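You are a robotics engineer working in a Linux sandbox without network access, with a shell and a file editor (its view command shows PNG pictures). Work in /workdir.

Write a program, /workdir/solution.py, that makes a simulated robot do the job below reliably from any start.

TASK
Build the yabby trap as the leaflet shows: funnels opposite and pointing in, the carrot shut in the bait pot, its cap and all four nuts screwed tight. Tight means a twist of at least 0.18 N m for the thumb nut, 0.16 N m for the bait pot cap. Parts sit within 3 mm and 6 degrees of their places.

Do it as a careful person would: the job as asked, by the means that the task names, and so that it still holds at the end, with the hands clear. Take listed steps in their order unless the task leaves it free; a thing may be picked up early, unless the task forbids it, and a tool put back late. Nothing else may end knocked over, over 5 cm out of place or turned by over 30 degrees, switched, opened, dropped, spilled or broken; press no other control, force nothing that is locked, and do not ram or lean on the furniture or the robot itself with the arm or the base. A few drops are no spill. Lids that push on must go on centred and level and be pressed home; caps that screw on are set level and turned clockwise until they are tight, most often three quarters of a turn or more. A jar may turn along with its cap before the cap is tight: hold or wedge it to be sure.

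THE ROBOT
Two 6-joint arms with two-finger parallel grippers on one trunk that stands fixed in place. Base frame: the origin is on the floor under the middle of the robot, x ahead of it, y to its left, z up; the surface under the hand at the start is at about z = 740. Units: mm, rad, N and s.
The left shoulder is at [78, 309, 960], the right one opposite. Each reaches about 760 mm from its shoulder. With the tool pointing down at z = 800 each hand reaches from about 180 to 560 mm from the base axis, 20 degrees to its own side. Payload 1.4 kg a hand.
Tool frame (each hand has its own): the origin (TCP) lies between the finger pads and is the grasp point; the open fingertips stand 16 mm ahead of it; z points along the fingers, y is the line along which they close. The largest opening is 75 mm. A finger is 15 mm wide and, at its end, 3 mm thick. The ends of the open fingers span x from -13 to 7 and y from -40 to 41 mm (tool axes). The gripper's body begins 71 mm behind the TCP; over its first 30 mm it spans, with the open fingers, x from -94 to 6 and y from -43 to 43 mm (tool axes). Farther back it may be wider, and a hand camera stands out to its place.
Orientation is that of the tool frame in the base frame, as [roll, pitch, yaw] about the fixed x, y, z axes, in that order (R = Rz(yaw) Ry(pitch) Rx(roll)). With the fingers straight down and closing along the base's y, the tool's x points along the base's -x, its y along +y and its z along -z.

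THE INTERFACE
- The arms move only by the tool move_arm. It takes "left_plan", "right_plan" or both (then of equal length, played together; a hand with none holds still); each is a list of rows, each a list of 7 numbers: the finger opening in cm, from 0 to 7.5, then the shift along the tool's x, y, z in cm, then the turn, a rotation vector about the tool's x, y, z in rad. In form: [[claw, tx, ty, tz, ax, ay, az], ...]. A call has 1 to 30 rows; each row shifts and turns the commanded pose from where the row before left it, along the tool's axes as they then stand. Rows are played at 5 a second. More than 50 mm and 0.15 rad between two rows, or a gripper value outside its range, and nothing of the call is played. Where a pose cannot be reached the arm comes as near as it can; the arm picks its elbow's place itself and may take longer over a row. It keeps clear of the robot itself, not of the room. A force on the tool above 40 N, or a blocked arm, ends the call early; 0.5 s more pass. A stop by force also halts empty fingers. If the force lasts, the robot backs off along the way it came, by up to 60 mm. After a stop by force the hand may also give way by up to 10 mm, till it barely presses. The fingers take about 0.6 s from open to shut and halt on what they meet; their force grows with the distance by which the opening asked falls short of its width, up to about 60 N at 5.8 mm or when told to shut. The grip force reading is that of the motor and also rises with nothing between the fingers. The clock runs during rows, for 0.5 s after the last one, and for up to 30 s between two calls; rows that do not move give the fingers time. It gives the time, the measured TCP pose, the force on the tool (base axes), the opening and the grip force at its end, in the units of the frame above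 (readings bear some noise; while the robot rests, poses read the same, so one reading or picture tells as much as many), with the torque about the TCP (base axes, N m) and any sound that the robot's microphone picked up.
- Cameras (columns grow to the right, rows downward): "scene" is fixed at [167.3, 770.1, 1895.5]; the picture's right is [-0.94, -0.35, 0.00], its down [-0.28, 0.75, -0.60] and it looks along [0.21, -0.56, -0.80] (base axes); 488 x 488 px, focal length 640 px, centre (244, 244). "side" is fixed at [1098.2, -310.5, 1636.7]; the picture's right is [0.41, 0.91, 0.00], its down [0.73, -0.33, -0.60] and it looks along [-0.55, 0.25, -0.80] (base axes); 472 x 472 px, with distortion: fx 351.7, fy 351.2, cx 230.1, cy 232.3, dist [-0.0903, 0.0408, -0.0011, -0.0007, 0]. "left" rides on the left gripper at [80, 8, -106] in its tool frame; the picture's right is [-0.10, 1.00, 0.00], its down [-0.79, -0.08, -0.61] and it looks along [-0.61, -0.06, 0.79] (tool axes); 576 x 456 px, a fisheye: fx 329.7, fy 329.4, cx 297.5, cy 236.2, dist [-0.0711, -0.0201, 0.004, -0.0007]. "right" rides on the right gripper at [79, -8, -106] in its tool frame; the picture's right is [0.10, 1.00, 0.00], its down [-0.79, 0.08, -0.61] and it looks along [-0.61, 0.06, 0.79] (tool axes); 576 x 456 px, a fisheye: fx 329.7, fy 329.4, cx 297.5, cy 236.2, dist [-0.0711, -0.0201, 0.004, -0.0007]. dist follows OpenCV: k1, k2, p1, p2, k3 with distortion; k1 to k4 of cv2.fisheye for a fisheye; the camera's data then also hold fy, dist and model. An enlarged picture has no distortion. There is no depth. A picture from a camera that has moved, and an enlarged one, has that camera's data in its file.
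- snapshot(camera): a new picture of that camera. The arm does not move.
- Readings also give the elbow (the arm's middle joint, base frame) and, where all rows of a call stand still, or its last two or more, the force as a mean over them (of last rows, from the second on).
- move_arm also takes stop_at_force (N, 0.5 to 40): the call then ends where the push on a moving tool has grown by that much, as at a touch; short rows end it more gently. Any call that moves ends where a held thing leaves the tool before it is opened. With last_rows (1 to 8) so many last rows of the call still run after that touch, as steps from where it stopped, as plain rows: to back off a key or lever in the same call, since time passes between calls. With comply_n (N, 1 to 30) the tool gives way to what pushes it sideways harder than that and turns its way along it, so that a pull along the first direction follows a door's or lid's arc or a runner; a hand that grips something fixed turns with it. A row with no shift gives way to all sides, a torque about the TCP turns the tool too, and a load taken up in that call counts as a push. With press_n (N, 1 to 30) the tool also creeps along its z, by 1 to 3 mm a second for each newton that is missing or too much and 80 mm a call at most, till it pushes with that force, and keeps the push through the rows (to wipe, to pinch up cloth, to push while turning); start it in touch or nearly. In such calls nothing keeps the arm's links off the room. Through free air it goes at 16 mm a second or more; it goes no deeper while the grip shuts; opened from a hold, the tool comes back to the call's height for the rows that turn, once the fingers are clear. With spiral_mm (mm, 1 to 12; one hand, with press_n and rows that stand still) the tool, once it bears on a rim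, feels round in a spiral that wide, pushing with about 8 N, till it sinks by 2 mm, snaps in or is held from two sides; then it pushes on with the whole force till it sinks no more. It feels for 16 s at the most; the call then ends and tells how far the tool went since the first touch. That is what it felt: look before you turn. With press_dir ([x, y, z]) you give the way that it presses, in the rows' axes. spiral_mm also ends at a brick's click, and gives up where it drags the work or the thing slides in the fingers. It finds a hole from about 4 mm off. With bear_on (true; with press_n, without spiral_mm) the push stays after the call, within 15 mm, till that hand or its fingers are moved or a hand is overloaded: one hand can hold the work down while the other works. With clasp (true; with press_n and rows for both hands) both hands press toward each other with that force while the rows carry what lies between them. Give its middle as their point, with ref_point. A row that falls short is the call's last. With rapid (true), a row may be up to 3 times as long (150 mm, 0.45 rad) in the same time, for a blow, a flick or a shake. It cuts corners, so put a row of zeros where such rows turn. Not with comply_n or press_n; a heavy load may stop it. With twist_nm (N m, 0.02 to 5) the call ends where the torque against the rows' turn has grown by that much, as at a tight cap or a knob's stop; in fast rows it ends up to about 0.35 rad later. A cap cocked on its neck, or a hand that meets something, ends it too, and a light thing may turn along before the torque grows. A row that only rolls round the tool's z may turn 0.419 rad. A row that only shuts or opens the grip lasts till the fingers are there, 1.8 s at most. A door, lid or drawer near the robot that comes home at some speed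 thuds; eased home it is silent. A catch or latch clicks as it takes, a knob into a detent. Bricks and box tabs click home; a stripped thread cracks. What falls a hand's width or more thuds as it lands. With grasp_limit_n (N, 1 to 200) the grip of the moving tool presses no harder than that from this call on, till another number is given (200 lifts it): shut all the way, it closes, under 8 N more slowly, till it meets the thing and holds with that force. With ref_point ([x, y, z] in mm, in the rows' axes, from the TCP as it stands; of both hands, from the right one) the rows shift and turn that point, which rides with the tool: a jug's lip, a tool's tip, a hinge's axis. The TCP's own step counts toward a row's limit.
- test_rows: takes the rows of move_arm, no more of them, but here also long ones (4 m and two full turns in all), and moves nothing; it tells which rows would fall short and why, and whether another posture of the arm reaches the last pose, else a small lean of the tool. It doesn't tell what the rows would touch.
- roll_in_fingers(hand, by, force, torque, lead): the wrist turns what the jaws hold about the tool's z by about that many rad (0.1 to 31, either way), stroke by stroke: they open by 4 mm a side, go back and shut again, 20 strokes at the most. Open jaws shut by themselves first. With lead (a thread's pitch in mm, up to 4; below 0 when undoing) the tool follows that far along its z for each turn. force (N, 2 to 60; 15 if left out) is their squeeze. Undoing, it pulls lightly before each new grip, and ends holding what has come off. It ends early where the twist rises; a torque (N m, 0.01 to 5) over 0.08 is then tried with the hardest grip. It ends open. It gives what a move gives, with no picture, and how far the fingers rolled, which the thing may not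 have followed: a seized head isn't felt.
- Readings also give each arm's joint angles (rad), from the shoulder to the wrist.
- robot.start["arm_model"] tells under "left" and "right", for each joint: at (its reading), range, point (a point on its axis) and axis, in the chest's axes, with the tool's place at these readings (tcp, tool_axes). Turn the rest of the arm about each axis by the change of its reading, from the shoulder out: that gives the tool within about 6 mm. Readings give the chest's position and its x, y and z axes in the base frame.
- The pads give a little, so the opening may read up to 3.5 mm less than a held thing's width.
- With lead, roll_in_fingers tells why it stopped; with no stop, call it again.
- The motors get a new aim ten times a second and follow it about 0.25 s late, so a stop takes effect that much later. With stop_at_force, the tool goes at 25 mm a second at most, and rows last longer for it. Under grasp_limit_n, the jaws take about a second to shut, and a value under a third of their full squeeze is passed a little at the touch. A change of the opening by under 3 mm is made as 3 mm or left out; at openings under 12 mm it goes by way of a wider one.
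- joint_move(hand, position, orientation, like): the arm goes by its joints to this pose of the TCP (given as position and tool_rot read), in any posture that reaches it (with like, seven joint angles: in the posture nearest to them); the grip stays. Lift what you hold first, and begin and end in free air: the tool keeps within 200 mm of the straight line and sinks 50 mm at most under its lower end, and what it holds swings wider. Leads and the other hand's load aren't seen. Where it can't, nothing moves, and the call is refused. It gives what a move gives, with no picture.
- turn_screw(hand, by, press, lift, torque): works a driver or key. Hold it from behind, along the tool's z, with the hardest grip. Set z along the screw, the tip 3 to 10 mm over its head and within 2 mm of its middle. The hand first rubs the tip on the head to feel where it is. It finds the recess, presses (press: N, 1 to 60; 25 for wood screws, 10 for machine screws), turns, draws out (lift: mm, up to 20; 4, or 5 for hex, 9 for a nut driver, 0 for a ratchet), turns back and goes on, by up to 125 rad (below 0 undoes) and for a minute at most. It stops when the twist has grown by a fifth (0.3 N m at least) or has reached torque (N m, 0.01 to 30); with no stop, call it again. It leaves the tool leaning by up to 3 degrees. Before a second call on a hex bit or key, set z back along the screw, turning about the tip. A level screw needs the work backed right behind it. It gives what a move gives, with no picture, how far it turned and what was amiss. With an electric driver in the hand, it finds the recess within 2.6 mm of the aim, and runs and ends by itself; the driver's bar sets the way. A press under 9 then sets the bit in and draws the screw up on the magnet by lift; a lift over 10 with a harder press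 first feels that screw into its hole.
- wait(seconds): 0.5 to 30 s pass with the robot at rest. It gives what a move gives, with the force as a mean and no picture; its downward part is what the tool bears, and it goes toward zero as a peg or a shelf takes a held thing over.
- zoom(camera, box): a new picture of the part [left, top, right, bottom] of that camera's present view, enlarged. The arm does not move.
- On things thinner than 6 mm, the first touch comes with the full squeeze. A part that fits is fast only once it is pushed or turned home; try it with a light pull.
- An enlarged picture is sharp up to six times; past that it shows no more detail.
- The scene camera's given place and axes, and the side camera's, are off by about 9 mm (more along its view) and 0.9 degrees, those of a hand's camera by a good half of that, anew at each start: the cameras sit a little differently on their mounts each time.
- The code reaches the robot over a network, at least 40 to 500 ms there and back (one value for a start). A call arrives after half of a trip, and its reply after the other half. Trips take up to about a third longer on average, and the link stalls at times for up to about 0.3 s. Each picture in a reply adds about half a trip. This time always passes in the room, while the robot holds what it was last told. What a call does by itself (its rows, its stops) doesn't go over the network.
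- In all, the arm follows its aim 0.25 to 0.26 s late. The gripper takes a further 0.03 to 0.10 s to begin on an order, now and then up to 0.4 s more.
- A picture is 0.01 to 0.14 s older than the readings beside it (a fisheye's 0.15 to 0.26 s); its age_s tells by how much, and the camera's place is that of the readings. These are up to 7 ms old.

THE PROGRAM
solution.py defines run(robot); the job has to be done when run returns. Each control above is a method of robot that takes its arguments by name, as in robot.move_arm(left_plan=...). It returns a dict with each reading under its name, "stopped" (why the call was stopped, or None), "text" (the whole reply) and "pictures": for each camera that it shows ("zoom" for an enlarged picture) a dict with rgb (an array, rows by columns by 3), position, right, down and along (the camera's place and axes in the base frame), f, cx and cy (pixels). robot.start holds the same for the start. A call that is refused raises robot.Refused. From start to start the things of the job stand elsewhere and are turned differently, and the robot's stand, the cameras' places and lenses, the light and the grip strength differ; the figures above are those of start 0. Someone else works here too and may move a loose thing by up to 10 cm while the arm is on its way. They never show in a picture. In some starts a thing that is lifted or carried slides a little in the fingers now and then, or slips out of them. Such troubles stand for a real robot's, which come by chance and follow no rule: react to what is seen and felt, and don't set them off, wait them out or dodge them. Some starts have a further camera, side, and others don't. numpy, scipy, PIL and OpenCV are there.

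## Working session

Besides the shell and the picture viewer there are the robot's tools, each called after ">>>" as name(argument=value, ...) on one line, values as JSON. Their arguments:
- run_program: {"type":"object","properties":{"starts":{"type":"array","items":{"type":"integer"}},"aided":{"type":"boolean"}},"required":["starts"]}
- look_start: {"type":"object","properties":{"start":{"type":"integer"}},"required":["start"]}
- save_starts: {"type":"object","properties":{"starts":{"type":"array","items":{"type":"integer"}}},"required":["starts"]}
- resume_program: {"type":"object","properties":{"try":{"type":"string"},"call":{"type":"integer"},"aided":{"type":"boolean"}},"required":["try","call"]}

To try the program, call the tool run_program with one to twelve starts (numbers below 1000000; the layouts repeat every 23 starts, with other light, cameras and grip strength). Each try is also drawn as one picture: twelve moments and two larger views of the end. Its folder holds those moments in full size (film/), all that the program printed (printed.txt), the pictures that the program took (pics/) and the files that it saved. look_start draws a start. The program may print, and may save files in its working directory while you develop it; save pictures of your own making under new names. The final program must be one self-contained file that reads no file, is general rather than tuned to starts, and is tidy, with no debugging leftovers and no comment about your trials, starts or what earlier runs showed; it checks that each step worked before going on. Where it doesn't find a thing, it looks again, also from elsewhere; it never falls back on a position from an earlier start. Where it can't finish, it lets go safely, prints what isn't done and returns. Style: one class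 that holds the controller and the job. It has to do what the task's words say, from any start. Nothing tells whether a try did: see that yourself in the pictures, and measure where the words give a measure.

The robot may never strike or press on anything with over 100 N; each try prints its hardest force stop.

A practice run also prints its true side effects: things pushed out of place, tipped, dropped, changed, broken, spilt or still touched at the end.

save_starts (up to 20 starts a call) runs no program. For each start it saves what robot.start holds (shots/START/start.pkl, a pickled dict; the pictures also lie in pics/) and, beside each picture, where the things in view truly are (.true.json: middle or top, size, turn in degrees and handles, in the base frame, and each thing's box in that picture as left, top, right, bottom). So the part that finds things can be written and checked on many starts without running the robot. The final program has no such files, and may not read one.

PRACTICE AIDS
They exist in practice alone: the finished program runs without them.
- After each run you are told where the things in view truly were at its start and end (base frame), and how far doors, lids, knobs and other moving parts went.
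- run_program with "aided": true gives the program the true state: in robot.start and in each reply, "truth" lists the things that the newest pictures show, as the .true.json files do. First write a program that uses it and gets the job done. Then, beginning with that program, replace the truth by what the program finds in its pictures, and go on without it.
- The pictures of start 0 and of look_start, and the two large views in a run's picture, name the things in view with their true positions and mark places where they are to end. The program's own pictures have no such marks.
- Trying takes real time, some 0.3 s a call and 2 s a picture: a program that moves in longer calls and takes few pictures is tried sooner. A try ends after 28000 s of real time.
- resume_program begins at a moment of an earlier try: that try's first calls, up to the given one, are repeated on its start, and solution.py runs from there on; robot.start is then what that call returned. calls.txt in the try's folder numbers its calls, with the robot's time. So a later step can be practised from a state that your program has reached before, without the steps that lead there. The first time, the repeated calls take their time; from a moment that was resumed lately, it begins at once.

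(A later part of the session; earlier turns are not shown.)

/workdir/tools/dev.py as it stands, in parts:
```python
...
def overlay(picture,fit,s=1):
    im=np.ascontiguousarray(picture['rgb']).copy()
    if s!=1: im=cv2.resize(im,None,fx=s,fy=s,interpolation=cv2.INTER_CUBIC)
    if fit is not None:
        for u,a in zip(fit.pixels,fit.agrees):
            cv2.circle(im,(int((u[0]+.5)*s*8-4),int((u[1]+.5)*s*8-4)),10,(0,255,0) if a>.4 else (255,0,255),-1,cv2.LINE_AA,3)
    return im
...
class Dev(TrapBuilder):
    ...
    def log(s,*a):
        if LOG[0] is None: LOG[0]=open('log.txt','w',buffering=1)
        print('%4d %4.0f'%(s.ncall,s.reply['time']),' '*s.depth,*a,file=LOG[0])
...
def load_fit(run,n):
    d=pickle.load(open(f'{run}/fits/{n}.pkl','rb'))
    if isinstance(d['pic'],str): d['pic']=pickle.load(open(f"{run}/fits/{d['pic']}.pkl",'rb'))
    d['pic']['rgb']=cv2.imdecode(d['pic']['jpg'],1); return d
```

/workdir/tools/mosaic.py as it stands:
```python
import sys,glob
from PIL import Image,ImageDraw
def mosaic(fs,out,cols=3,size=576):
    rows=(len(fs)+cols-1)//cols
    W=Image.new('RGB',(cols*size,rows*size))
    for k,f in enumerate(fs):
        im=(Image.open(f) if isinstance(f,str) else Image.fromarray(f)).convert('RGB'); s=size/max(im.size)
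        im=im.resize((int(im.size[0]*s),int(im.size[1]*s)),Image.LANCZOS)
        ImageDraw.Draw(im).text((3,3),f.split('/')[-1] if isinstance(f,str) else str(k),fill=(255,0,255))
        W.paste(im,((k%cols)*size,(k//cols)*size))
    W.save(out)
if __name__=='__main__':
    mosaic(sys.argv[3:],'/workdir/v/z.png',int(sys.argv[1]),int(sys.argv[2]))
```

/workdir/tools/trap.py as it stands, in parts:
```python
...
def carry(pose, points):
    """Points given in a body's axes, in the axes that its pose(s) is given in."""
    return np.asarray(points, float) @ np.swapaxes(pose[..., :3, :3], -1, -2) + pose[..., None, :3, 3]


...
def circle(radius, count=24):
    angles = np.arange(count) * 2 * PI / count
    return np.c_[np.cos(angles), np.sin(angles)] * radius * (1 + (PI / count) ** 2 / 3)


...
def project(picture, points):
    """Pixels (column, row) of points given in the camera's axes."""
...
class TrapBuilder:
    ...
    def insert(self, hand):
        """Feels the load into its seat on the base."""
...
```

>>> run_program(starts=[307,308,309,310,311,312,313,314])

```text
start 307: the program ran to its end; ended at 2012 s after 1019 calls; force stops 0; side effects: none; picture: runs/035_start307/film.png
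truly, at the start (base frame, mm): yabby trap base middle [570.0, 112.0, 811.0], turned -91.0 degrees; corner post middle [354.0, 558.0, 796.0], turned -113.0 degrees; mesh wall middle [552.0, 291.0, 800.0], turned -3.0 degrees; corner post middle [416.0, 526.0, 796.0], turned -131.0 degrees; mesh wall middle [555.0, 345.0, 800.0], turned -3.0 degrees; corner post middle [663.0, 607.0, 796.0], turned -75.0 degrees; funnel wall middle [558.0, 408.0, 800.0], turned -3.0 degrees; corner post middle [573.0, 527.0, 796.0], turned -58.0 degrees; funnel wall middle [561.0, 462.0, 800.0], turned -3.0 degrees; carrot chunk middle [435.0, -298.0, 764.0], turned 106.0 degrees; top rim middle [677.0, -171.0, 764.0], turned -96.0 degrees; thumb nut middle [405.0, -93.0, 746.0], turned -32.0 degrees; thumb nut middle [487.0, -459.0, 746.0], turned 125.0 degrees; thumb nut middle [351.0, -255.0, 746.0], turned 115.0 degrees; thumb nut middle [384.0, -346.0, 746.0], turned -76.0 degrees; bait pot cap middle [329.0, -63.0, 752.0], turned 61.0 degrees
truly, at the end (base frame, mm): yabby trap base middle [309.0, 4.0, 811.0], turned -88.0 degrees; corner post middle [418.0, 119.0, 806.0], turned -84.0 degrees; mesh wall middle [421.0, 7.0, 808.0], turned -89.0 degrees; corner post middle [193.0, 113.0, 806.0], turned -180.0 degrees; mesh wall middle [197.0, 0.0, 808.0], turned -88.0 degrees; corner post middle [424.0, -104.0, 806.0], turned 180.0 degrees; funnel wall middle [311.0, -99.0, 808.0], turned 2.0 degrees; corner post middle [200.0, -111.0, 806.0], turned -179.0 degrees; funnel wall middle [305.0, 107.0, 808.0], turned -178.0 degrees; top rim middle [310.0, 3.0, 886.0], turned 2.0 degrees; thumb nut middle [424.0, -105.0, 876.0], turned 54.0 degrees; thumb nut middle [194.0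, 113.0, 876.0], turned -177.0 degrees; thumb nut middle [200.0, -111.0, 876.0], turned 124.0 degrees; thumb nut middle [418.0, 119.0, 876.0], turned -42.0 degrees; bait pot cap middle [309.0, 4.0, 791.0], turned 56.0 degrees; wall rack middle [557.0, 372.0, 755.0], turned -3.0 degrees
Setback: the cap stands 8 mm too high.
The trap is built.
1019 calls 2012 s; cpu 86

start 308: the program ran to its end; ended at 1813 s after 951 calls; force stops 0; side effects: none; picture: runs/035_start308/film.png
truly, at the start (base frame, mm): yabby trap base middle [500.0, 214.0, 811.0], turned -91.0 degrees; corner post middle [472.0, 721.0, 796.0], turned -109.0 degrees; mesh wall middle [529.0, 382.0, 800.0], turned 0.0 degrees; corner post middle [308.0, 600.0, 796.0], turned -127.0 degrees; mesh wall middle [529.0, 436.0, 800.0], turned 0.0 degrees; corner post middle [618.0, 691.0, 796.0], turned -72.0 degrees; funnel wall middle [528.0, 499.0, 800.0], turned 0.0 degrees; corner post middle [355.0, 481.0, 796.0], turned -108.0 degrees; funnel wall middle [528.0, 553.0, 800.0], turned 0.0 degrees; carrot chunk middle [619.0, -342.0, 764.0], turned 176.0 degrees; top rim middle [594.0, -133.0, 764.0], turned 103.0 degrees; thumb nut middle [277.0, -70.0, 746.0], turned 116.0 degrees; thumb nut middle [338.0, 207.0, 746.0], turned 115.0 degrees; thumb nut middle [361.0, -115.0, 746.0], turned -118.0 degrees; thumb nut middle [327.0, -318.0, 746.0], turned -157.0 degrees; bait pot cap middle [370.0, -229.0, 752.0], turned -146.0 degrees
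truly, at the end (base frame, mm): yabby trap base middle [317.0, 2.0, 811.0], turned -87.0 degrees; corner post middle [423.0, 119.0, 806.0], turned -177.0 degrees; mesh wall middle [428.0, 8.0, 808.0], turned -87.0 degrees; corner post middle [199.0, 109.0, 806.0], turned -177.0 degrees; mesh wall middle [205.0, -3.0, 808.0], turned -87.0 degrees; corner post middle [433.0, -104.0, 806.0], turned -178.0 degrees; funnel wall middle [321.0, -101.0, 808.0], turned 3.0 degrees; corner post middle [210.0, -115.0, 806.0], turned 93.0 degrees; funnel wall middle [312.0, 106.0, 808.0], turned -177.0 degrees; top rim middle [317.0, 2.0, 886.0], turned -178.0 degrees; thumb nut middle [199.0, 108.0, 876.0], turned 8.0 degrees; thumb nut middle [423.0, 119.0, 876.0], turned 31.0 degrees; thumb nut middle [434.0, -105.0, 876.0], turned -14.0 degrees; thumb nut middle [210.0, -116.0, 876.0], turned -131.0 degrees; bait pot cap middle [317.0, 2.0, 791.0], turned 179.0 degrees; wall rack middle [529.0, 465.0, 755.0], turned 0.0 degrees
Setback: the nut is not where it was.
The trap is built.
951 calls 1813 s; cpu 96

start 309: the program ran to its end; ended at 378 s after 218 calls; force stops 0; side effects: none; picture: runs/035_start309/film.png
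truly, at the start (base frame, mm): yabby trap base middle [573.0, -42.0, 811.0], turned -95.0 degrees; corner post middle [413.0, 367.0, 796.0], turned -79.0 degrees; mesh wall middle [567.0, 139.0, 800.0], turned 4.0 degrees; corner post middle [397.0, 314.0, 796.0], turned -84.0 degrees; mesh wall middle [563.0, 192.0, 800.0], turned 4.0 degrees; corner post middle [485.0, 381.0, 796.0], turned -126.0 degrees; funnel wall middle [558.0, 255.0, 800.0], turned 4.0 degrees; corner post middle [595.0, 385.0, 796.0], turned -102.0 degrees; funnel wall middle [554.0, 309.0, 800.0], turned 4.0 degrees; carrot chunk middle [289.0, -198.0, 764.0], turned 18.0 degrees; top rim middle [645.0, -330.0, 764.0], turned -1.0 degrees; thumb nut middle [468.0, -232.0, 746.0], turned -70.0 degrees; thumb nut middle [365.0, 7.0, 746.0], turned -90.0 degrees; thumb nut middle [402.0, -223.0, 746.0], turned 99.0 degrees; thumb nut middle [530.0, -572.0, 746.0], turned 79.0 degrees; bait pot cap middle [445.0, -491.0, 752.0], turned -138.0 degrees
truly, at the end (base frame, mm): yabby trap base middle [314.0, -2.0, 811.0], turned -91.0 degrees; corner post middle [413.0, 367.0, 796.0], turned -79.0 degrees; mesh wall middle [567.0, 139.0, 800.0], turned 4.0 degrees; corner post middle [397.0, 314.0, 796.0], turned -84.0 degrees; mesh wall middle [563.0, 192.0, 800.0], turned 4.0 degrees; corner post middle [485.0, 381.0, 796.0], turned -126.0 degrees; funnel wall middle [558.0, 255.0, 800.0], turned 4.0 degrees; corner post middle [427.0, 110.0, 812.0], turned -93.0 degrees; funnel wall middle [554.0, 309.0, 800.0], turned 4.0 degrees; top rim middle [645.0, -330.0, 764.0], turned -1.0 degrees; thumb nut middle [468.0, -232.0, 746.0], turned -70.0 degrees; thumb nut middle [342.0, 221.0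, 746.0], turned -50.0 degrees; thumb nut middle [402.0, -223.0, 746.0], turned 99.0 degrees; thumb nut middle [530.0, -572.0, 746.0], turned 79.0 degrees; bait pot cap middle [314.0, -2.0, 791.0], turned -117.0 degrees; wall rack middle [561.0, 217.0, 755.0], turned 4.0 degrees
Setback: the nut slipped out of the fingers.
Setback: the post stands 6 mm too high.
Setback: the post stands 6 mm too high.
Setback: the post stands 6 mm too high.
Setback: the post stands 6 mm too high.
Setback: the post stands 6 mm too high.
Setback: the post stands 6 mm too high.
Setback: the post stands 6 mm too high.
Setback: the post stands 6 mm too high.
Stopped because the post stands 6 mm too high. Not done: rim, nut, nut, nut, nut, post, post, post, post, mesh wall, mesh wall, funnel wall, funnel wall.
218 calls 378 s; cpu 28

start 310: the program ran to its end; ended at 1960 s after 1006 calls; force stops 0; side effects: none; picture: runs/035_start310/film.png
truly, at the start (base frame, mm): yabby trap base middle [638.0, 105.0, 811.0], turned -87.0 degrees; corner post middle [407.0, 534.0, 796.0], turned -88.0 degrees; mesh wall middle [472.0, 279.0, 800.0], turned -3.0 degrees; corner post middle [488.0, 553.0, 796.0], turned -84.0 degrees; mesh wall middle [475.0, 333.0, 800.0], turned -3.0 degrees; corner post middle [636.0, 560.0, 796.0], turned -110.0 degrees; funnel wall middle [478.0, 396.0, 800.0], turned -3.0 degrees; corner post middle [486.0, 501.0, 796.0], turned -91.0 degrees; funnel wall middle [481.0, 450.0, 800.0], turned -3.0 degrees; carrot chunk middle [382.0, -206.0, 764.0], turned 148.0 degrees; top rim middle [664.0, -214.0, 764.0], turned -93.0 degrees; thumb nut middle [436.0, 88.0, 746.0], turned 17.0 degrees; thumb nut middle [281.0, -305.0, 746.0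], turned 141.0 degrees; thumb nut middle [406.0, -118.0, 746.0], turned 120.0 degrees; thumb nut middle [370.0, -7.0, 746.0], turned -115.0 degrees; bait pot cap middle [456.0, -192.0, 752.0], turned -9.0 degrees
truly, at the end (base frame, mm): yabby trap base middle [309.0, 24.0, 811.0], turned -89.0 degrees; corner post middle [419.0, 137.0, 806.0], turned -87.0 degrees; mesh wall middle [421.0, 26.0, 808.0], turned -89.0 degrees; corner post middle [195.0, 134.0, 806.0], turned 180.0 degrees; mesh wall middle [197.0, 22.0, 808.0], turned -89.0 degrees; corner post middle [423.0, -86.0, 806.0], turned 179.0 degrees; funnel wall middle [310.0, -78.0, 808.0], turned 1.0 degrees; corner post middle [198.0, -89.0, 806.0], turned 92.0 degrees; funnel wall middle [307.0, 127.0, 808.0], turned -179.0 degrees; top rim middle [309.0, 24.0, 886.0], turned 0.0 degrees; thumb nut middle [196.0, 134.0, 876.0], turned -81.0 degrees; thumb nut middle [199.0, -90.0, 876.0], turned -179.0 degrees; thumb nut middle [420.0, 137.0, 876.0], turned 146.0 degrees; thumb nut middle [423.0, -87.0, 876.0], turned -151.0 degrees; bait pot cap middle [309.0, 24.0, 791.0], turned -142.0 degrees; wall rack middle [477.0, 361.0, 755.0], turned -3.0 degrees
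The trap is built.
1006 calls 1960 s; cpu 91

start 311: the program ran to its end; ended at 2132 s after 1017 calls; force stops 3, the hardest at 40 N; side effects: none; picture: runs/035_start311/film.png
truly, at the start (base frame, mm): yabby trap base middle [595.0, 47.0, 811.0], turned -87.0 degrees; corner post middle [477.0, 559.0, 796.0], turned -112.0 degrees; mesh wall middle [539.0, 244.0, 800.0], turned -1.0 degrees; corner post middle [438.0, 489.0, 796.0], turned -117.0 degrees; mesh wall middle [540.0, 298.0, 800.0], turned -1.0 degrees; corner post middle [647.0, 523.0, 796.0], turned -84.0 degrees; funnel wall middle [541.0, 361.0, 800.0], turned -1.0 degrees; corner post middle [488.0, 488.0, 796.0], turned -78.0 degrees; funnel wall middle [542.0, 415.0, 800.0], turned -1.0 degrees; carrot chunk middle [467.0, -436.0, 764.0], turned -132.0 degrees; top rim middle [639.0, -243.0, 764.0], turned -87.0 degrees; thumb nut middle [334.0, 70.0, 746.0], turned 157.0 degrees; thumb nut middle [382.0, -42.0, 746.0], turned -56.0 degrees; thumb nut middle [456.0, -313.0, 746.0], turned -88.0 degrees; thumb nut middle [676.0, -420.0, 746.0], turned -136.0 degrees; bait pot cap middle [381.0, -199.0, 752.0], turned 55.0 degrees
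truly, at the end (base frame, mm): yabby trap base middle [326.0, 8.0, 811.0], turned -89.0 degrees; corner post middle [212.0, 119.0, 806.0], turned -179.0 degrees; mesh wall middle [438.0, 10.0, 808.0], turned -89.0 degrees; corner post middle [215.0, -105.0, 806.0], turned 92.0 degrees; mesh wall middle [213.0, 7.0, 808.0], turned -89.0 degrees; corner post middle [439.0, -102.0, 806.0], turned 178.0 degrees; funnel wall middle [327.0, -94.0, 808.0], turned 1.0 degrees; corner post middle [436.0, 122.0, 806.0], turned -90.0 degrees; funnel wall middle [324.0, 112.0, 808.0], turned -179.0 degrees; top rim middle [327.0, 9.0, 886.0], turned 1.0 degrees; thumb nut middle [212.0, 119.0, 876.0], turned 109.0 degrees; thumb nut middle [215.0, -105.0, 876.0], turned -73.0 degrees; thumb nut middle [439.0, -102.0, 876.0], turned -77.0 degrees; thumb nut middle [436.0, 122.0, 876.0], turned -106.0 degrees; bait pot cap middle [326.0, 8.0, 791.0], turned 63.0 degrees; wall rack middle [541.0, 325.0, 755.0], turned -1.0 degrees
The trap is built.
1017 calls 2132 s; cpu 102

start 312: the program ran to its end; ended at 1832 s after 1013 calls; force stops 0; side effects: none; picture: runs/035_start312/film.png
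truly, at the start (base frame, mm): yabby trap base middle [625.0, -40.0, 811.0], turned -91.0 degrees; corner post middle [374.0, 296.0, 796.0], turned -114.0 degrees; mesh wall middle [558.0, 136.0, 800.0], turned -4.0 degrees; corner post middle [451.0, 365.0, 796.0], turned -69.0 degrees; mesh wall middle [562.0, 190.0, 800.0], turned -4.0 degrees; corner post middle [624.0, 432.0, 796.0], turned -53.0 degrees; funnel wall middle [566.0, 253.0, 800.0], turned -4.0 degrees; corner post middle [426.0, 267.0, 796.0], turned -96.0 degrees; funnel wall middle [570.0, 307.0, 800.0], turned -4.0 degrees; carrot chunk middle [506.0, -543.0, 764.0], turned 135.0 degrees; top rim middle [787.0, -336.0, 764.0], turned -175.0 degrees; thumb nut middle [455.0, -197.0, 746.0], turned 114.0 degrees; thumb nut middle [268.0, -473.0, 746.0], turned 98.0 degrees; thumb nut middle [608.0, -228.0, 746.0], turned -92.0 degrees; thumb nut middle [529.0, -419.0, 746.0], turned 44.0 degrees; bait pot cap middle [348.0, -354.0, 752.0], turned 60.0 degrees
truly, at the end (base frame, mm): yabby trap base middle [316.0, 1.0, 811.0], turned -90.0 degrees; corner post middle [427.0, 114.0, 806.0], turned -89.0 degrees; mesh wall middle [427.0, 1.0, 808.0], turned -90.0 degrees; corner post middle [428.0, -110.0, 806.0], turned 178.0 degrees; mesh wall middle [203.0, 1.0, 808.0], turned -90.0 degrees; corner post middle [203.0, 113.0, 806.0], turned -90.0 degrees; funnel wall middle [315.0, -101.0, 808.0], turned 0.0 degrees; corner post middle [203.0, -112.0, 806.0], turned -179.0 degrees; funnel wall middle [316.0, 105.0, 808.0], turned -180.0 degrees; top rim middle [316.0, 0.0, 886.0], turned -180.0 degrees; thumb nut middle [203.0, 113.0, 876.0], turned 114.0 degrees; thumb nut middle [428.0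, -111.0, 876.0], turned 160.0 degrees; thumb nut middle [204.0, -111.0, 876.0], turned -159.0 degrees; thumb nut middle [427.0, 113.0, 876.0], turned 95.0 degrees; bait pot cap middle [316.0, 1.0, 791.0], turned 71.0 degrees; wall rack middle [564.0, 222.0, 755.0], turned -4.0 degrees
The trap is built.
1013 calls 1832 s; cpu 85

start 313: the program ran to its end; ended at 2057 s after 995 calls; force stops 0; side effects: none; picture: runs/035_start313/film.png
truly, at the start (base frame, mm): yabby trap base middle [598.0, 34.0, 811.0], turned -89.0 degrees; corner post middle [466.0, 547.0, 796.0], turned -55.0 degrees; mesh wall middle [471.0, 221.0, 800.0], turned 2.0 degrees; corner post middle [582.0, 475.0, 796.0], turned -66.0 degrees; mesh wall middle [469.0, 275.0, 800.0], turned 2.0 degrees; corner post middle [412.0, 468.0, 796.0], turned -114.0 degrees; funnel wall middle [467.0, 338.0, 800.0], turned 2.0 degrees; corner post middle [631.0, 460.0, 796.0], turned -75.0 degrees; funnel wall middle [466.0, 392.0, 800.0], turned 2.0 degrees; carrot chunk middle [462.0, -173.0, 764.0], turned 79.0 degrees; top rim middle [729.0, -283.0, 764.0], turned 92.0 degrees; thumb nut middle [330.0, 79.0, 746.0], turned -158.0 degrees; thumb nut middle [479.0, -457.0, 746.0], turned -176.0 degrees; thumb nut middle [330.0, -112.0, 746.0], turned 55.0 degrees; thumb nut middle [309.0, -347.0, 746.0], turned -88.0 degrees; bait pot cap middle [463.0, -390.0, 752.0], turned 44.0 degrees
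truly, at the end (base frame, mm): yabby trap base middle [314.0, 24.0, 811.0], turned -91.0 degrees; corner post middle [427.0, 135.0, 806.0], turned -93.0 degrees; mesh wall middle [425.0, 23.0, 808.0], turned -91.0 degrees; corner post middle [424.0, -90.0, 806.0], turned 177.0 degrees; mesh wall middle [202.0, 26.0, 808.0], turned -91.0 degrees; corner post middle [203.0, 137.0, 806.0], turned 178.0 degrees; funnel wall middle [311.0, -78.0, 808.0], turned -1.0 degrees; corner post middle [200.0, -86.0, 806.0], turned -91.0 degrees; funnel wall middle [314.0, 128.0, 808.0], turned 179.0 degrees; top rim middle [314.0, 24.0, 886.0], turned 180.0 degrees; thumb nut middle [428.0, 135.0, 876.0], turned -134.0 degrees; thumb nut middle [424.0, -89.0, 876.0], turned -151.0 degrees; thumb nut middle [200.0, -86.0, 876.0], turned 41.0 degrees; thumb nut middle [204.0, 138.0, 876.0], turned -45.0 degrees; bait pot cap middle [314.0, 24.0, 791.0], turned 91.0 degrees; wall rack middle [463.0, 303.0, 755.0], turned 3.0 degrees
Setback: the rim slipped out of the fingers.
Setback: the nut slipped out of the fingers.
The trap is built.
995 calls 2057 s; cpu 88

start 314: the program ran to its end; ended at 2028 s after 977 calls; force stops 0; side effects: none; picture: runs/035_start314/film.png
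truly, at the start (base frame, mm): yabby trap base middle [577.0, 19.0, 811.0], turned -179.0 degrees; corner post middle [317.0, 465.0, 796.0], turned -103.0 degrees; mesh wall middle [484.0, 192.0, 800.0], turned 1.0 degrees; corner post middle [535.0, 454.0, 796.0], turned -89.0 degrees; mesh wall middle [483.0, 246.0, 800.0], turned 1.0 degrees; corner post middle [501.0, 503.0, 796.0], turned -56.0 degrees; funnel wall middle [483.0, 309.0, 800.0], turned 1.0 degrees; corner post middle [470.0, 409.0, 796.0], turned -109.0 degrees; funnel wall middle [482.0, 363.0, 800.0], turned 1.0 degrees; carrot chunk middle [403.0, -247.0, 764.0], turned 166.0 degrees; top rim middle [656.0, -276.0, 764.0], turned -82.0 degrees; thumb nut middle [476.0, -260.0, 746.0], turned -11.0 degrees; thumb nut middle [441.0, -412.0, 746.0], turned -95.0 degrees; thumb nut middle [372.0, 76.0, 746.0], turned -11.0 degrees; thumb nut middle [333.0, 3.0, 746.0], turned 24.0 degrees; bait pot cap middle [371.0, -425.0, 752.0], turned 8.0 degrees
truly, at the end (base frame, mm): yabby trap base middle [317.0, 5.0, 811.0], turned -177.0 degrees; corner post middle [423.0, 122.0, 806.0], turned -178.0 degrees; mesh wall middle [429.0, 10.0, 808.0], turned -88.0 degrees; corner post middle [210.0, -113.0, 806.0], turned -179.0 degrees; mesh wall middle [205.0, -1.0, 808.0], turned -87.0 degrees; corner post middle [434.0, -101.0, 806.0], turned -178.0 degrees; funnel wall middle [322.0, -99.0, 808.0], turned 3.0 degrees; corner post middle [200.0, 111.0, 806.0], turned -178.0 degrees; funnel wall middle [312.0, 108.0, 808.0], turned -177.0 degrees; top rim middle [317.0, 5.0, 886.0], turned 2.0 degrees; thumb nut middle [211.0, -113.0, 876.0], turned -79.0 degrees; thumb nut middle [200.0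, 111.0, 878.0], turned 14.0 degrees; thumb nut middle [424.0, 122.0, 876.0], turned -173.0 degrees; thumb nut middle [435.0, -102.0, 876.0], turned 166.0 degrees; bait pot cap middle [317.0, 5.0, 791.0], turned -78.0 degrees; wall rack middle [483.0, 271.0, 755.0], turned 1.0 degrees
The trap is built.
977 calls 2028 s; cpu 92
```

```bash
cd /workdir; grep -n "> mount\|SETBACK" runs/035_start309/log.txt | head -20; awk '/> mount post/{f=1} f' runs/035_start309/log.txt | head -90 | cut -c1-200
```

```text
154:  56  102      < go SETBACK the nut slipped out of the fingers
155:  56  102     < put_down SETBACK the nut slipped out of the fingers
156:  56  102    < set_aside SETBACK the nut slipped out of the fingers
157:  56  102   < haul SETBACK the nut slipped out of the fingers
158:  56  102  < place_base SETBACK the nut slipped out of the fingers
283: 111  180  > mount carrot
345: 133  211  > mount cap
429: 177  310  > mount post
505: 209  368  < mount SETBACK the post stands 6 mm too high
508: 209  368  > mount post
513: 210  368  < mount SETBACK the post stands 6 mm too high
516: 210  368  > mount post
521: 211  368  < mount SETBACK the post stands 6 mm too high
524: 211  368  > mount post
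529: 212  368  < mount SETBACK the post stands 6 mm too high
532: 212  368  > mount post
537: 213  368  < mount SETBACK the post stands 6 mm too high
540: 213  368  > mount post
545: 214  368  < mount SETBACK the post stands 6 mm too high
548: 214  368  > mount post
 177  310  > mount post
 177  310   > fetch post
 177  310    > recheck
 179  310     fit 233 scene base match 0.70 n 75 surprise 1.1 stout -0.2 move [-0.   0.   0.1 -0.8  0.1  0.3]
 179  310     fit 234 side base match 0.75 n 113 surprise 0.7 stout 0.1 move [ 0.   0.1 -0.  -0.   0.4  0.6]
 179  310     fit 235 scene rim match 0.98 n 78 surprise 1.3 stout 0.1 move [ 0.  -0.  -0.1  0.7  0.   0.5]
 179  310     fit 236 side rim match 0.99 n 92 surprise 1.7 stout 0.1 move [ 0.2  0.  -0.2  1.4  0.4  0.8]
 179  310     fit 237 scene nut none
 179  310     fit 238 side nut match 0.98 n 13 surprise 1.1 stout -0.7 move [-0.1  0.1 -0.   0.2 -0.2  1.1]
 179  310     fit 239 scene nut match 0.96 n 13 surprise 0.8 stout -0.4 move [-0.   0.   0.  -0.1  0.1  0.4]
 179  310     fit 240 side nut match 0.97 n 13 surprise 1.1 stout -0.6 move [-0.1  0.1 -0.1 -0.1 -0.1  1.1]
 179  310     fit 241 scene nut match 0.98 n 13 surprise 0.8 stout -0.5 move [-0.  -0.   0.   0.   0.3  0.6]
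 179  310     fit 242 side nut match 0.99 n 13 surprise 1.1 stout -0.5 move [-0.1  0.  -0.1 -1.   0.   1.2]
 179  310     fit 243 scene nut match 0.91 n 14 surprise 3.0 stout -0.4 move [-0.   0.  -0.1  2.8 -1.   0.1]
 179  310     fit 244 side nut match 0.86 n 13 surprise 2.3 stout -0.8 move [ 0.  -0.2 -0.2  3.1 -0.7  0.8]
 179  310     fit 245 scene post match 0.83 n 40 surprise 0.3 stout 0.1 move [-0.  0. -0.  0.  0. -0.]
 179  310     fit 246 side post match 0.61 n 23 surprise 1.1 stout -1.0 move [ 0.  -0.  -0.1  0.9  0.2  0.5]
 179  310     fit 247 scene post match 0.70 n 36 surprise 0.4 stout -0.2 move [-0. -0.  0. -0.  0. -0.]
 179  310     fit 248 side post match 0.68 n 18 surprise 0.3 stout 0.1 move [-0.   0.  -0.   0.  -0.1 -0.5]
 179  310     fit 249 scene post match 0.62 n 36 surprise 0.3 stout 0.0 move [-0. -0. -0. -0.  0. -0.]
 179  310     fit 250 side post match 0.62 n 18 surprise 1.2 stout -1.0 move [-0.  -0.  -0.1  1.3  0.2  0.3]
 179  310     fit 251 scene post match 0.61 n 37 surprise 0.7 stout 0.6 move [-0.  0. -0. -0.  0.  0.]
 179  310     fit 252 side post match 0.71 n 17 surprise 1.5 stout -1.3 move [-0.  -0.  -0.1  1.1  0.4 -0. ]
 179  310     > search
 179  310    > take post@594,387 choice(left tilt 30 at [-3.6  0.  88.3] goal P(428 110 750 y-1 t0) cost 0.76)
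 179  310     > go left P(562 394 880 y168 t30) P(576 391 854 y168 t30) P(591 388 828 y168 t30) P(591 388 858 y168 t30)
 181  315     fit 253 left post match 0.54 n 198 surprise 3.0 stout 0.3 move [ 0.3 -0.   0.1 -2.7  1.4  1.3]
 181  315     fit 254 left post match 0.85 n 202 surprise 4.7 stout -0.2 move [ 0.3  0.  -0.2 -4.3  1.4 -5.1]
 183  318     fit 255 left post match 0.84 n 211 surprise 3.3 stout 0.1 move [ 0.1  0.1  0.5 -1.   0.  -1.7]
 184  320     grip 0 l tcp [590.7 389.6 826.6] lag [  6  -1  10 -12   6   9] F [-7.1, -0.3, -1.0] T [0.0, -0.05, -0.01] gap 21.3 57.1
 185  322   < fetch post@593,389 
 185  322   > insert left
 185  322    > go left P(427 110 995 y179 t30) P(427 110 970 y179 t30) P(427 110 838 y179 t30)
 185  322     > rest right
 187  329     < rest True 
 188  334    > aim_at left P(428 110 894 y-1 t0) [left]
 189  334     fit 256 left base match 0.75 n 93 surprise 2.5 stout -0.9 move [-0.3 -0.2 -0.   1.  -2.4  1.3]
 189  334     fit 257 left post match 0.88 n 136 surprise 1.5 stout 0.1 move [-0.4 -0.3  1.   1.8 -0.4 -0.2]
 190  334     fit 258 left base match 0.45 n 146 surprise 2.1 stout -1.5 move [-0.1 -0.   0.1 -0.1 -0.  -0.1] LOW
 190  334     fit 259 left post match 0.81 n 176 surprise 1.8 stout -0.1 move [-0.  -0.1  0.5 -0.1  0.2  0.2]
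 190  334    < aim_at True 
 192  337    > aim_at left P(428 109 882 y-1 t0) [left]
 193  337     fit 260 left base match 0.75 n 112 surprise 1.6 stout -0.8 move [-0.1 -0.   0.1 -0.2  0.3  0.3]
 193  337     fit 261 left post match 0.83 n 137 surprise 0.5 stout 0.0 move [ 0.   0.1 -0.1 -0.  -0.  -0.1]
 194  337     fit 262 left base match 0.50 n 181 surprise 2.9 stout -1.7 move [-0.1  0.   0.  -0.2  0.4  0.1]
 194  337     fit 263 left post match 0.77 n 178 surprise 1.2 stout -0.1 move [-0.  -0.2  0.1  0.1  0.1  0.1]
 194  337    < aim_at True 
 194  337    > tap_in left P(428 110 882 y-0 t0)
 195  340     pushed miss [2.7 1.  1.2] l tcp [427.8 111.1 968.2] lag [  0 -21   8  -6   3   2] F [3.0, -3.6, 0.7] T [0.01, 0.06, 0.04] gap 21.3 57.1
 195  340     > wiggle left P(428 110 882 y-0 t0) 0
 196  341      pushed miss [ 2.   0.5 -0.4] l tcp [427.1 110.6 967.8] lag [ 8  0 10 24 -4  6] F [0.0, 1.7, 1.3] T [-0.05, -0.04, -0.03] gap 21.3 57.3
 196  341     < wiggle [ 2.2  0.3 -2.2] 
 196  341     > wiggle left P(430 111 882 y-0 t0) 2
 197  348      pushed miss [-1.4 -1.9 -7. ] l tcp [426.  108.5 960.9] lag [ 1  1 -3 23  7 -2] F [-1.5, 2.7, -1.5] T [-0.12, -0.05, -0.02] gap 21.3 57.3
 197  348     < wiggle [-2.7 -1.9 -9.1] 
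 197  348    < tap_in True 
 198  349    grip 0 l tcp [426.1 108.8 960.8] lag [ 4  1 -4 23  7 -2] F [-3.4, 2.2, -2.4] T [-0.05, -0.09, 0.01] gap 21.8 14.0
 198  349    > lower left P(428 110 750 y-0 t0)
 199  350     pushed miss [ 6.  -1.8  7.6] l tcp [431.  108.2 943.3] lag [-1 12 28  4 -2 -3] F [1.9, -2.1, 6.1] T [-0.03, -0.06, 0.05] gap 21.8 14.5
 199  350     > wiggle left P(428 110 848 y-0 t0) 1.50
 200  357      pushed miss [ 0.4 -2.7 -5.7] l tcp [425.6 107.4 930.1] lag [ 2  0 -2 20 -4 -3] F [0.7, 0.3, 0.0] T [-0.01, -0.02, 0.01] gap 21.8 14.5
 200  357     < wiggle [-0.3 -3.3 -5.7] 
 201  358     pushed miss [ 0.4 -1.4 -2.1] l tcp [425.5 108.7 903. ] lag [-2  1 11  4  7 -6] F [0.9, -0.5, 0.8] T [-0.03, 0.09, -0.02] gap 21.8 14.4
 202  360     pushed miss [-0.4 -1.2 -0.5] l tcp [424.7 108.9 877.5] lag [-2  9  6  5  8 -6] F [-0.3, 0.0, 2.4] T [-0.05, 0.05, -0.06] gap 21.8 14.0
 203  362     pushed miss [-0.7 -0.9 -1.7] l tcp [424.5 109.2 850.8] lag [-2  7  3  9  7 -2] F [1.1, -0.5, 1.9] T [-0.02, 0.03, -0.03] gap 21.8 14.4
 204  363     pushed miss [-0.9 -1.4  2.8] l tcp [424.2 108.7 840.8] lag [-4 16 11 -7  6 -7] F [0.3, -1.2, 6.9] T [-0.02, 0.15, -0.01] gap 21.8 13.7
 204  363    > wiggle left P(428 110 750 y-0 t0) 0 0.00 2.00
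 205  364     pushed miss [-1.4 -1.   2.1] l tcp [423.7 109.1 840.1] lag [-11  31  22  15   0  -7] F [-1.9, -0.7, 7.9] T [0.1, 0.13, 0.03] gap 21.8 14.0
 205  364    < wiggle [-1.7 -1.2  2.1] 
 205  364   > release left
 206  365    pushed miss [ 0.4 -0.1  1. ] l tcp [424.2 109.  841.1] lag [-4 -5 -1  8  5 -4] F [-3.7, 1.5, 0.7] T [-0.07, -0.16, -0.03] gap 21.8 14.3
 207  366    grip 48 l tcp [424.3 109.1 841.1] lag [-3 -5 -1  8  5 -4] F [-1.1, 0.4, 0.1] T [-0.04, 0.04, -0.03] gap 47.9 0.1
 208  368   > height_over_seat post@427,110
 209  368    fit 264 left base match 0.85 n 161 surprise 4.7 stout -0.5 move [-0.   0.1 -0.1  0.1 -3.9 -0.7]
 209  368    fit 265 left post match 0.76 n 113 surprise 2.7 stout 0.4 move [ 0.2  0.1 -1.4 -0.6  0.5  5.9]
 209  368   < height_over_seat 5.78 
 209  368  < mount SETBACK the post stands 6 mm too high
 209  368  > recover
 209  368   > search
 209  368  > mount post
 209  368   > height_over_seat post@427,107
 210  368    fit 266 left base match 0.86 n 158 surprise 1.4 stout -0.5 move [ 0.   0.   0.   0.1 -0.3 -0.2]
 210  368    fit 267 left post match 0.79 n 109 surprise 0.8 stout 0.3 move [ 0.   0.1 -0.  -0.4  0.2  0.1]
 210  368   < height_over_seat 6.01 
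 210  368  < mount SETBACK the post stands 6 mm too high
 210  368  > recover
 210  368   > search
 210  368  > mount post
 210  368   > height_over_seat post@427,107
 211  368    fit 268 left base match 0.86 n 159 surprise 0.7 stout -0.4 move [ 0.   0.  -0.  -0.  -0.  -0.1]
```

```bash
cd /workdir; grep -n -B6 -A3 "STOPPED" runs/035_start311/log.txt | grep -v "twist" | grep -B6 -A3 "force" | cut -c1-220 | head -70
```

```text
1315- 525  909     > go right P(613 -242 843 y91 t14) P(619 -247 814 y91 t14) P(624 -252 785 y91 t14) P(624 -252 815 y91 t14)
1316- 527  918     fit 644 right rim match 0.95 n 184 surprise 5.9 stout 0.1 move [-0.2 -0.  -0.1  0.2 -5.2  0.9]
1317- 530  922     fit 645 right rim match 0.44 n 193 surprise 2.8 stout 0.6 move [-0.   0.2  0.1  1.2 -0.   0.8] LOW
1318- 530  922     fit 646 right rim match 0.96 n 194 surprise 3.3 stout 0.7 move [ 0.   0.1 -0.1  1.6 -4.8  1.3]
1319- 533  926     fit 647 right rim match 0.62 n 193 surprise 3.0 stout -0.6 move [-0.3 -0.1 -0.1 -0.4 -0.2  1.5]
1320- 533  926     fit 648 right rim match 0.96 n 195 surprise 2.3 stout 0.7 move [ 0.  -0.  -0.1 -0.1 -3.4 -0.5]
1321: 534  928     STOPPED move_arm stopped in row 3 (right hand): the force on the tool passed its limit at 40 N (the readings are from after the stop); the commanded pose is now the measured one
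1322: 536  931     STOPPED move_arm stopped in row 2 (right hand): the force on the tool passed its limit at 40 N (the readings are from after the stop); the commanded pose is now the measured one
1323- 536  931     grip 0 r tcp [ 622.1 -250.5  777.9] lag [0 0 0 0 0 0] F [13.9, 2.7, -0.4] T [-0.27, 0.01, -0.07] gap 25.1 57.3
1324: 537  932    STOPPED move_arm stopped in row 4 (right hand): the force on the tool passed its limit at 40 N (the readings are from after the stop); the commanded pose is now the measured one
1325- 537  932   < fetch rim@625,-251 
1326- 537  932   > insert right
1327- 537  932    > go right P(316 3 947 y178 t14) P(316 3 922 y178 t14) P(316 3 902 y178 t14)
```

```bash
cd /workdir; sed -n 1296,1345p runs/035_start311/log.txt | cut -c1-220; sed -n 522,540p runs/035_start311/calls.txt | cut -c1-260
```

```text
 523  909  left root [  1.9 -24.7   0.1  -3.3   1.3  -0.3] off [ -0.9   8.    2.3  12.3 -55.1 -44.1] flex [0.  0.9 1.2 3.4 5.2 0. ] back [-2.6 -0.5 -0.2 -0.5 -1.  -0.5] sag [-9.5 -7.6 13.  -3.  -5.7 -9.3] tool [-1.  -0.2
 523  909  right root [  4.5 -14.6   0.2   8.5  -0.2  -4.2] off [-11.6   2.1   2.2  93.7   9.  -16.9] flex [0.  0.8 0.6 8.  9.1 0. ] back [-2.2 -0.6 -0.2 -0.  -0.8 -0.1] sag [ 0.8 -2.1 -5.8  3.5  0.4  2. ] tool [-0.4 -0.
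 523  909  > mount rim
 523  909   > fetch rim
 523  909    > recheck
 525  909     fit 632 scene base match 0.71 n 212 surprise 1.0 stout -0.2 move [ 0.   0.   0.1 -0.2 -0.   0.2]
 525  909     fit 633 side base match 0.64 n 118 surprise 0.9 stout -0.4 move [-0.   0.   0.  -0.3  0.2  0.3]
 525  909     fit 634 scene rim match 1.00 n 75 surprise 0.4 stout -0.3 move [-0.  0. -0.  0. -0.  0.]
 525  909     fit 635 side rim match 0.99 n 82 surprise 1.8 stout -0.1 move [-0.  -0.   0.1  1.  -1.3 -0.9]
 525  909     fit 636 scene nut match 0.98 n 13 surprise 1.2 stout -0.9 move [-0.  -0.   0.   0.9  0.3  0. ]
 525  909     fit 637 side nut match 0.98 n 13 surprise 1.6 stout -0.6 move [-0.   0.   0.1  1.5  1.  -0.1]
 525  909     fit 638 scene nut match 0.99 n 13 surprise 0.8 stout -0.6 move [ 0.   0.   0.  -0.1 -0.3  0. ]
 525  909     fit 639 side nut none
 525  909     fit 640 scene nut match 0.99 n 13 surprise 1.0 stout -0.9 move [-0.   0.   0.   0.1 -0.1  0. ]
 525  909     fit 641 side nut match 0.98 n 13 surprise 0.9 stout -0.5 move [-0.   0.   0.   0.6  0.1 -0. ]
 525  909     fit 642 scene nut match 0.98 n 13 surprise 1.5 stout -0.9 move [-0.   0.  -0.  -1.7 -0.7  0.1]
 525  909     fit 643 side nut match 0.98 n 13 surprise 1.0 stout -0.6 move [-0.   0.  -0.  -1.1 -0.8  0.4]
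 525  909     > search
 525  909    > take rim@625,-252 choice(right tilt 14 at [ 0.6  1.6 44.9] goal P(316 4 862 y179 t0) cost 0.88)
 525  909     > go right P(613 -242 843 y91 t14) P(619 -247 814 y91 t14) P(624 -252 785 y91 t14) P(624 -252 815 y91 t14)
 527  918     fit 644 right rim match 0.95 n 184 surprise 5.9 stout 0.1 move [-0.2 -0.  -0.1  0.2 -5.2  0.9]
 530  922     fit 645 right rim match 0.44 n 193 surprise 2.8 stout 0.6 move [-0.   0.2  0.1  1.2 -0.   0.8] LOW
 530  922     fit 646 right rim match 0.96 n 194 surprise 3.3 stout 0.7 move [ 0.   0.1 -0.1  1.6 -4.8  1.3]
 533  926     fit 647 right rim match 0.62 n 193 surprise 3.0 stout -0.6 move [-0.3 -0.1 -0.1 -0.4 -0.2  1.5]
 533  926     fit 648 right rim match 0.96 n 195 surprise 2.3 stout 0.7 move [ 0.  -0.  -0.1 -0.1 -3.4 -0.5]
 534  928     STOPPED move_arm stopped in row 3 (right hand): the force on the tool passed its limit at 40 N (the readings are from after the stop); the commanded pose is now the measured one
 536  931     STOPPED move_arm stopped in row 2 (right hand): the force on the tool passed its limit at 40 N (the readings are from after the stop); the commanded pose is now the measured one
 536  931     grip 0 r tcp [ 622.1 -250.5  777.9] lag [0 0 0 0 0 0] F [13.9, 2.7, -0.4] T [-0.27, 0.01, -0.07] gap 25.1 57.3
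 537  932    STOPPED move_arm stopped in row 4 (right hand): the force on the tool passed its limit at 40 N (the readings are from after the stop); the commanded pose is now the measured one
 537  932   < fetch rim@625,-251 
 537  932   > insert right
 537  932    > go right P(316 3 947 y178 t14) P(316 3 922 y178 t14) P(316 3 902 y178 t14)
 539  940    > view left [rim@315,4 base@316,3] [316.6   3.5 882.1] [200 450] [P(316 3 922 y178 t14) P(316 3 902 y178 t14)]
 540  945    < view True 
 540  945    > aim_at right P(317 4 894 y179 t0) [left]
 541  945     fit 649 left base match 0.68 n 354 surprise 2.1 stout -0.3 move [-0.  -0.   0.  -1.2 -0.2  0.4]
 541  945     fit 650 left base match 0.69 n 347 surprise 1.4 stout -0.4 move [ 0.  -0.1  0.1 -1.2 -0.2  0.4]
 541  945     fit 651 left base match 0.69 n 346 surprise 1.2 stout -0.4 move [ 0.  -0.1  0.1 -1.2 -0.2  0.5]
 541  945     fit 652 left rim match 0.78 n 207 surprise 4.2 stout 1.6 move [-2.4 -0.3 -0.4 -1.7 -1.7 -6.2]
 542  945     fit 653 left base match 0.80 n 156 surprise 3.3 stout 0.9 move [-0.  -0.   0.1 -0.4  0.1  0.2]
 542  945     fit 654 left rim match 0.56 n 202 surprise 3.5 stout 3.4 move [-0.  -0.  -0.2  0.  -0.2  0.1]
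 543  945     fit 655 left base match 0.74 n 221 surprise 2.9 stout -0.1 move [-0.1 -0.   0.1  0.1 -0.   0.2]
 543  945     fit 656 left rim match 0.52 n 222 surprise 3.0 stout 0.6 move [ 0.1 -0.   0.2 -0.   0.3 -0.3]
 544  945     fit 657 left base match 0.69 n 255 surprise 3.1 stout 0.0 move [ 0.  -0.  -0.1  0.1  0.4  0.2]
 544  945     fit 658 left rim match 0.95 n 106 surprise 3.4 stout 2.5 move [-0.   0.1  0.   0.   0.1  0.1]
 545  945     fit 659 left base match 0.69 n 445 surprise 3.0 stout -0.1 move [ 0.   0.  -0.   0.2 -0.3 -0. ]
 545  945     fit 660 left rim match 0.67 n 123 surprise 2.4 stout 1.4 move [-0.  -0.   0.   0.   0.   0.2]
 545  945    < aim_at True 
 547  951    > aim_at right P(315 4 882 y180 t0) [left right]
 548  951     fit 661 left base match 0.74 n 295 surprise 1.7 stout -0.3 move [ 0.1  0.   0.   0.3  0.1 -0.2]
522 909.4 s move_arm
523 909.7 s snapshot
524 910.5 s snapshot
525 910.9 s snapshot
526 917.8 s move_arm
527 918.1 s snapshot
528 921.2 s move_arm
529 922.4 s move_arm
530 922.6 s snapshot
531 924.4 s move_arm
532 925.5 s move_arm
533 925.9 s snapshot
534 928.0 s move_arm
535 929.2 s move_arm
536 931.0 s move_arm
537 932.4 s move_arm
538 933.4 s joint_move
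539 940.4 s move_arm
540 945.3 s move_arm
```

```bash
cd /workdir; cat tools/vf.py; python3 tools/vf.py runs/035_start311 3 520 644 646 648
```

```text
from dev import *
from mosaic import mosaic
run=sys.argv[1]; ims=[]
for n in sys.argv[4:]:
    d=load_fit(run,n); im=overlay(d['pic'],d['fit'],1); cv2.putText(im,n+' '+d['kind']+(' %.2f'%d['fit'].match if d['fit'] else ''),(20,20),0,.6,(0,0,255),2); ims.append(im)
mosaic(ims,'/workdir/v/z.png',int(sys.argv[2]),int(sys.argv[3]))
```

View /workdir/v/z.png

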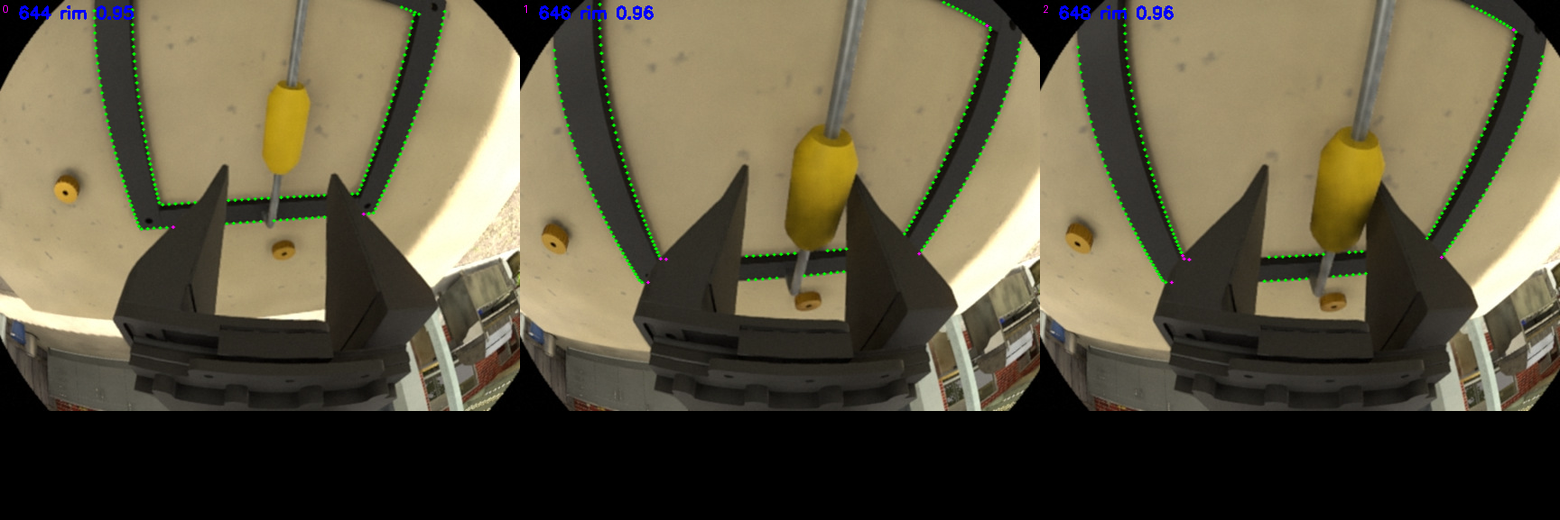

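```bash
cd /workdir; cat > /tmp/t10.py <<'E'
import sys; sys.path.insert(0,'/workdir/tools')
from dev import *
from mosaic import mosaic
import glob,re
ims=[]
for run,ns in (('runs/035_start311',(644,646,648)),):
  for n in ns:
    d=load_fit(run,n); im=overlay(d['pic'],d['fit'],1); P=d['fit'].pose
    for line in ([(-108,0,6),(-108,0,36),(108,0,36),(108,0,6)],):
        pts=np.vstack([np.linspace(a,b,15) for a,b in zip(line,line[1:])])
        for u in project(d['pic'],carry(P,pts)): cv2.circle(im,(int(u[0]),int(u[1])),1,(255,0,0),-1)
    ims.append(im)
for st in (307,308,310,312,313,314):
    run='runs/035_start%d'%st; L=open(run+'/log.txt').read().split('> take rim')[-1].split('grip 0')[0]
    n=re.findall(r'fit (\d+) \w+ rim',L)[-1]
    d=load_fit(run,n); im=overlay(d['pic'],d['fit'],1); P=d['fit'].pose
    for line in ([(-108,0,6),(-108,0,36),(108,0,36),(108,0,6)],):
        pts=np.vstack([np.linspace(a,b,15) for a,b in zip(line,line[1:])])
        for u in project(d['pic'],carry(P,pts)): cv2.circle(im,(int(u[0]),int(u[1])),1,(255,0,0),-1)
    ims.append(im); print(st,L[:600])
mosaic(ims,'/workdir/v/z.png',3,520)
E
python3 /tmp/t10.py | cut -c1-170
```

```text
307 @681,-179 choice(right tilt 30 at [-1.   4.5 43.8] goal P(314 0 862 y-179 t0) cost 1.47)
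 478  763     > go right P(647 -176 836 y84 t30) P(662 -178 810 y84 t30) P(677 -180 784 y84 t30) P(677 -180 814 y84 t30)
 480  770     fit 571 right rim match 0.94 n 188 surprise 1.9 stout 0.4 move [-0.1 -0.  -0.2 -1.6  0.5  0.5]
 482  773     fit 572 right rim match 0.93 n 187 surprise 1.2 stout 1.0 move [-0.   0.  -0.1 -0.2 -0.1  0.3]
 483  775     
308 @558,-336 choice(right tilt 14 at [ 0.6  1.6 44.9] goal P(313 6 862 y-177 t0) cost 0.79)
 499  762     > go right P(546 -327 843 y93 t14) P(551 -332 814 y93 t14) P(557 -336 785 y93 t14) P(557 -336 815 y93 t14)
 501  770     fit 642 right rim match 0.97 n 194 surprise 1.9 stout 0.6 move [ 0.   0.  -0.2 -1.6 -0.2 -0.1]
 503  773     fit 643 right rim match 0.95 n 202 surprise 1.0 stout 1.0 move [ 0.  -0.   0.  -0.2 -0.   0.1]
 504  774     
310 @670,-206 choice(right tilt 20 at [-1.   3.1 44.5] goal P(313 27 862 y-179 t0) cost 1.33)
 514  790     > go right P(647 -207 841 y87 t20) P(657 -207 813 y87 t20) P(667 -208 784 y87 t20) P(667 -208 814 y87 t20)
 516  798     fit 608 right rim match 0.98 n 208 surprise 2.7 stout 0.4 move [-0.1  0.  -0.2 -2.7  2.1  0.6]
 519  802     fit 609 right rim match 0.97 n 221 surprise 1.2 stout 0.7 move [0.  0.  0.  0.3 0.5 0. ]
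 520  803     
312 @596,-412 choice(right tilt 20 at [ 2.1 -0.  44.8] goal P(324 -1 862 y180 t0) cost 0.67)
 541  756     > go right P(574 -414 841 y-175 t20) P(584 -413 813 y-175 t20) P(594 -412 785 y-175 t20) P(594 -412 815 y-175 t20)
 543  759     fit 614 right rim match 0.98 n 202 surprise 1.2 stout 0.6 move [-0.  -0.  -0.1 -0.3  0.4  0.1]
 546  762     fit 615 right rim match 0.95 n 200 surprise 1.7 stout 1.1 move [-0.   0.1 -0.  -0.6  0.1  0.7]
 547  764     
313 @727,-251 choice(right tilt 41 at [ 0.6  5.8 42.9] goal P(314 24 862 y179 t0) cost 1.73)
 501  860     > go right P(683 -245 828 y89 t41) P(702 -249 806 y89 t41) P(722 -252 783 y89 t41) P(722 -252 813 y89 t41)
 504  866     fit 608 right rim match 0.93 n 173 surprise 1.8 stout 0.6 move [ 0.  -0.1 -0.1  1.1  0.3 -0.4]
 507  870     fit 609 right rim match 0.90 n 153 surprise 1.3 stout 1.1 move [ 0.   0.  -0.1  0.1  0.   0. ]
 509  872     fit 610 right rim match 0.88 n 157 surprise 1.4 stout 1.1 move [-0.1  0.  -0.   0.3 -0.   0.4]
 510  874     
314 @651,-279 choice(right tilt 22 at [ 0.6  3.1 44.5] goal P(316 2 862 y-178 t0) cost 0.98)
 468  776     > go right P(627 -272 840 y95 t22) P(638 -276 812 y95 t22) P(648 -280 784 y95 t22) P(648 -280 814 y95 t22)
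 470  783     fit 567 right rim match 0.96 n 207 surprise 2.4 stout 0.4 move [-0.1 -0.1 -0.2 -2.1 -0.7  1. ]
 473  787     fit 568 right rim match 0.96 n 215 surprise 1.2 stout 0.8 move [-0.  -0.   0.   0.  -0.4  0.5]
 474  790     
```

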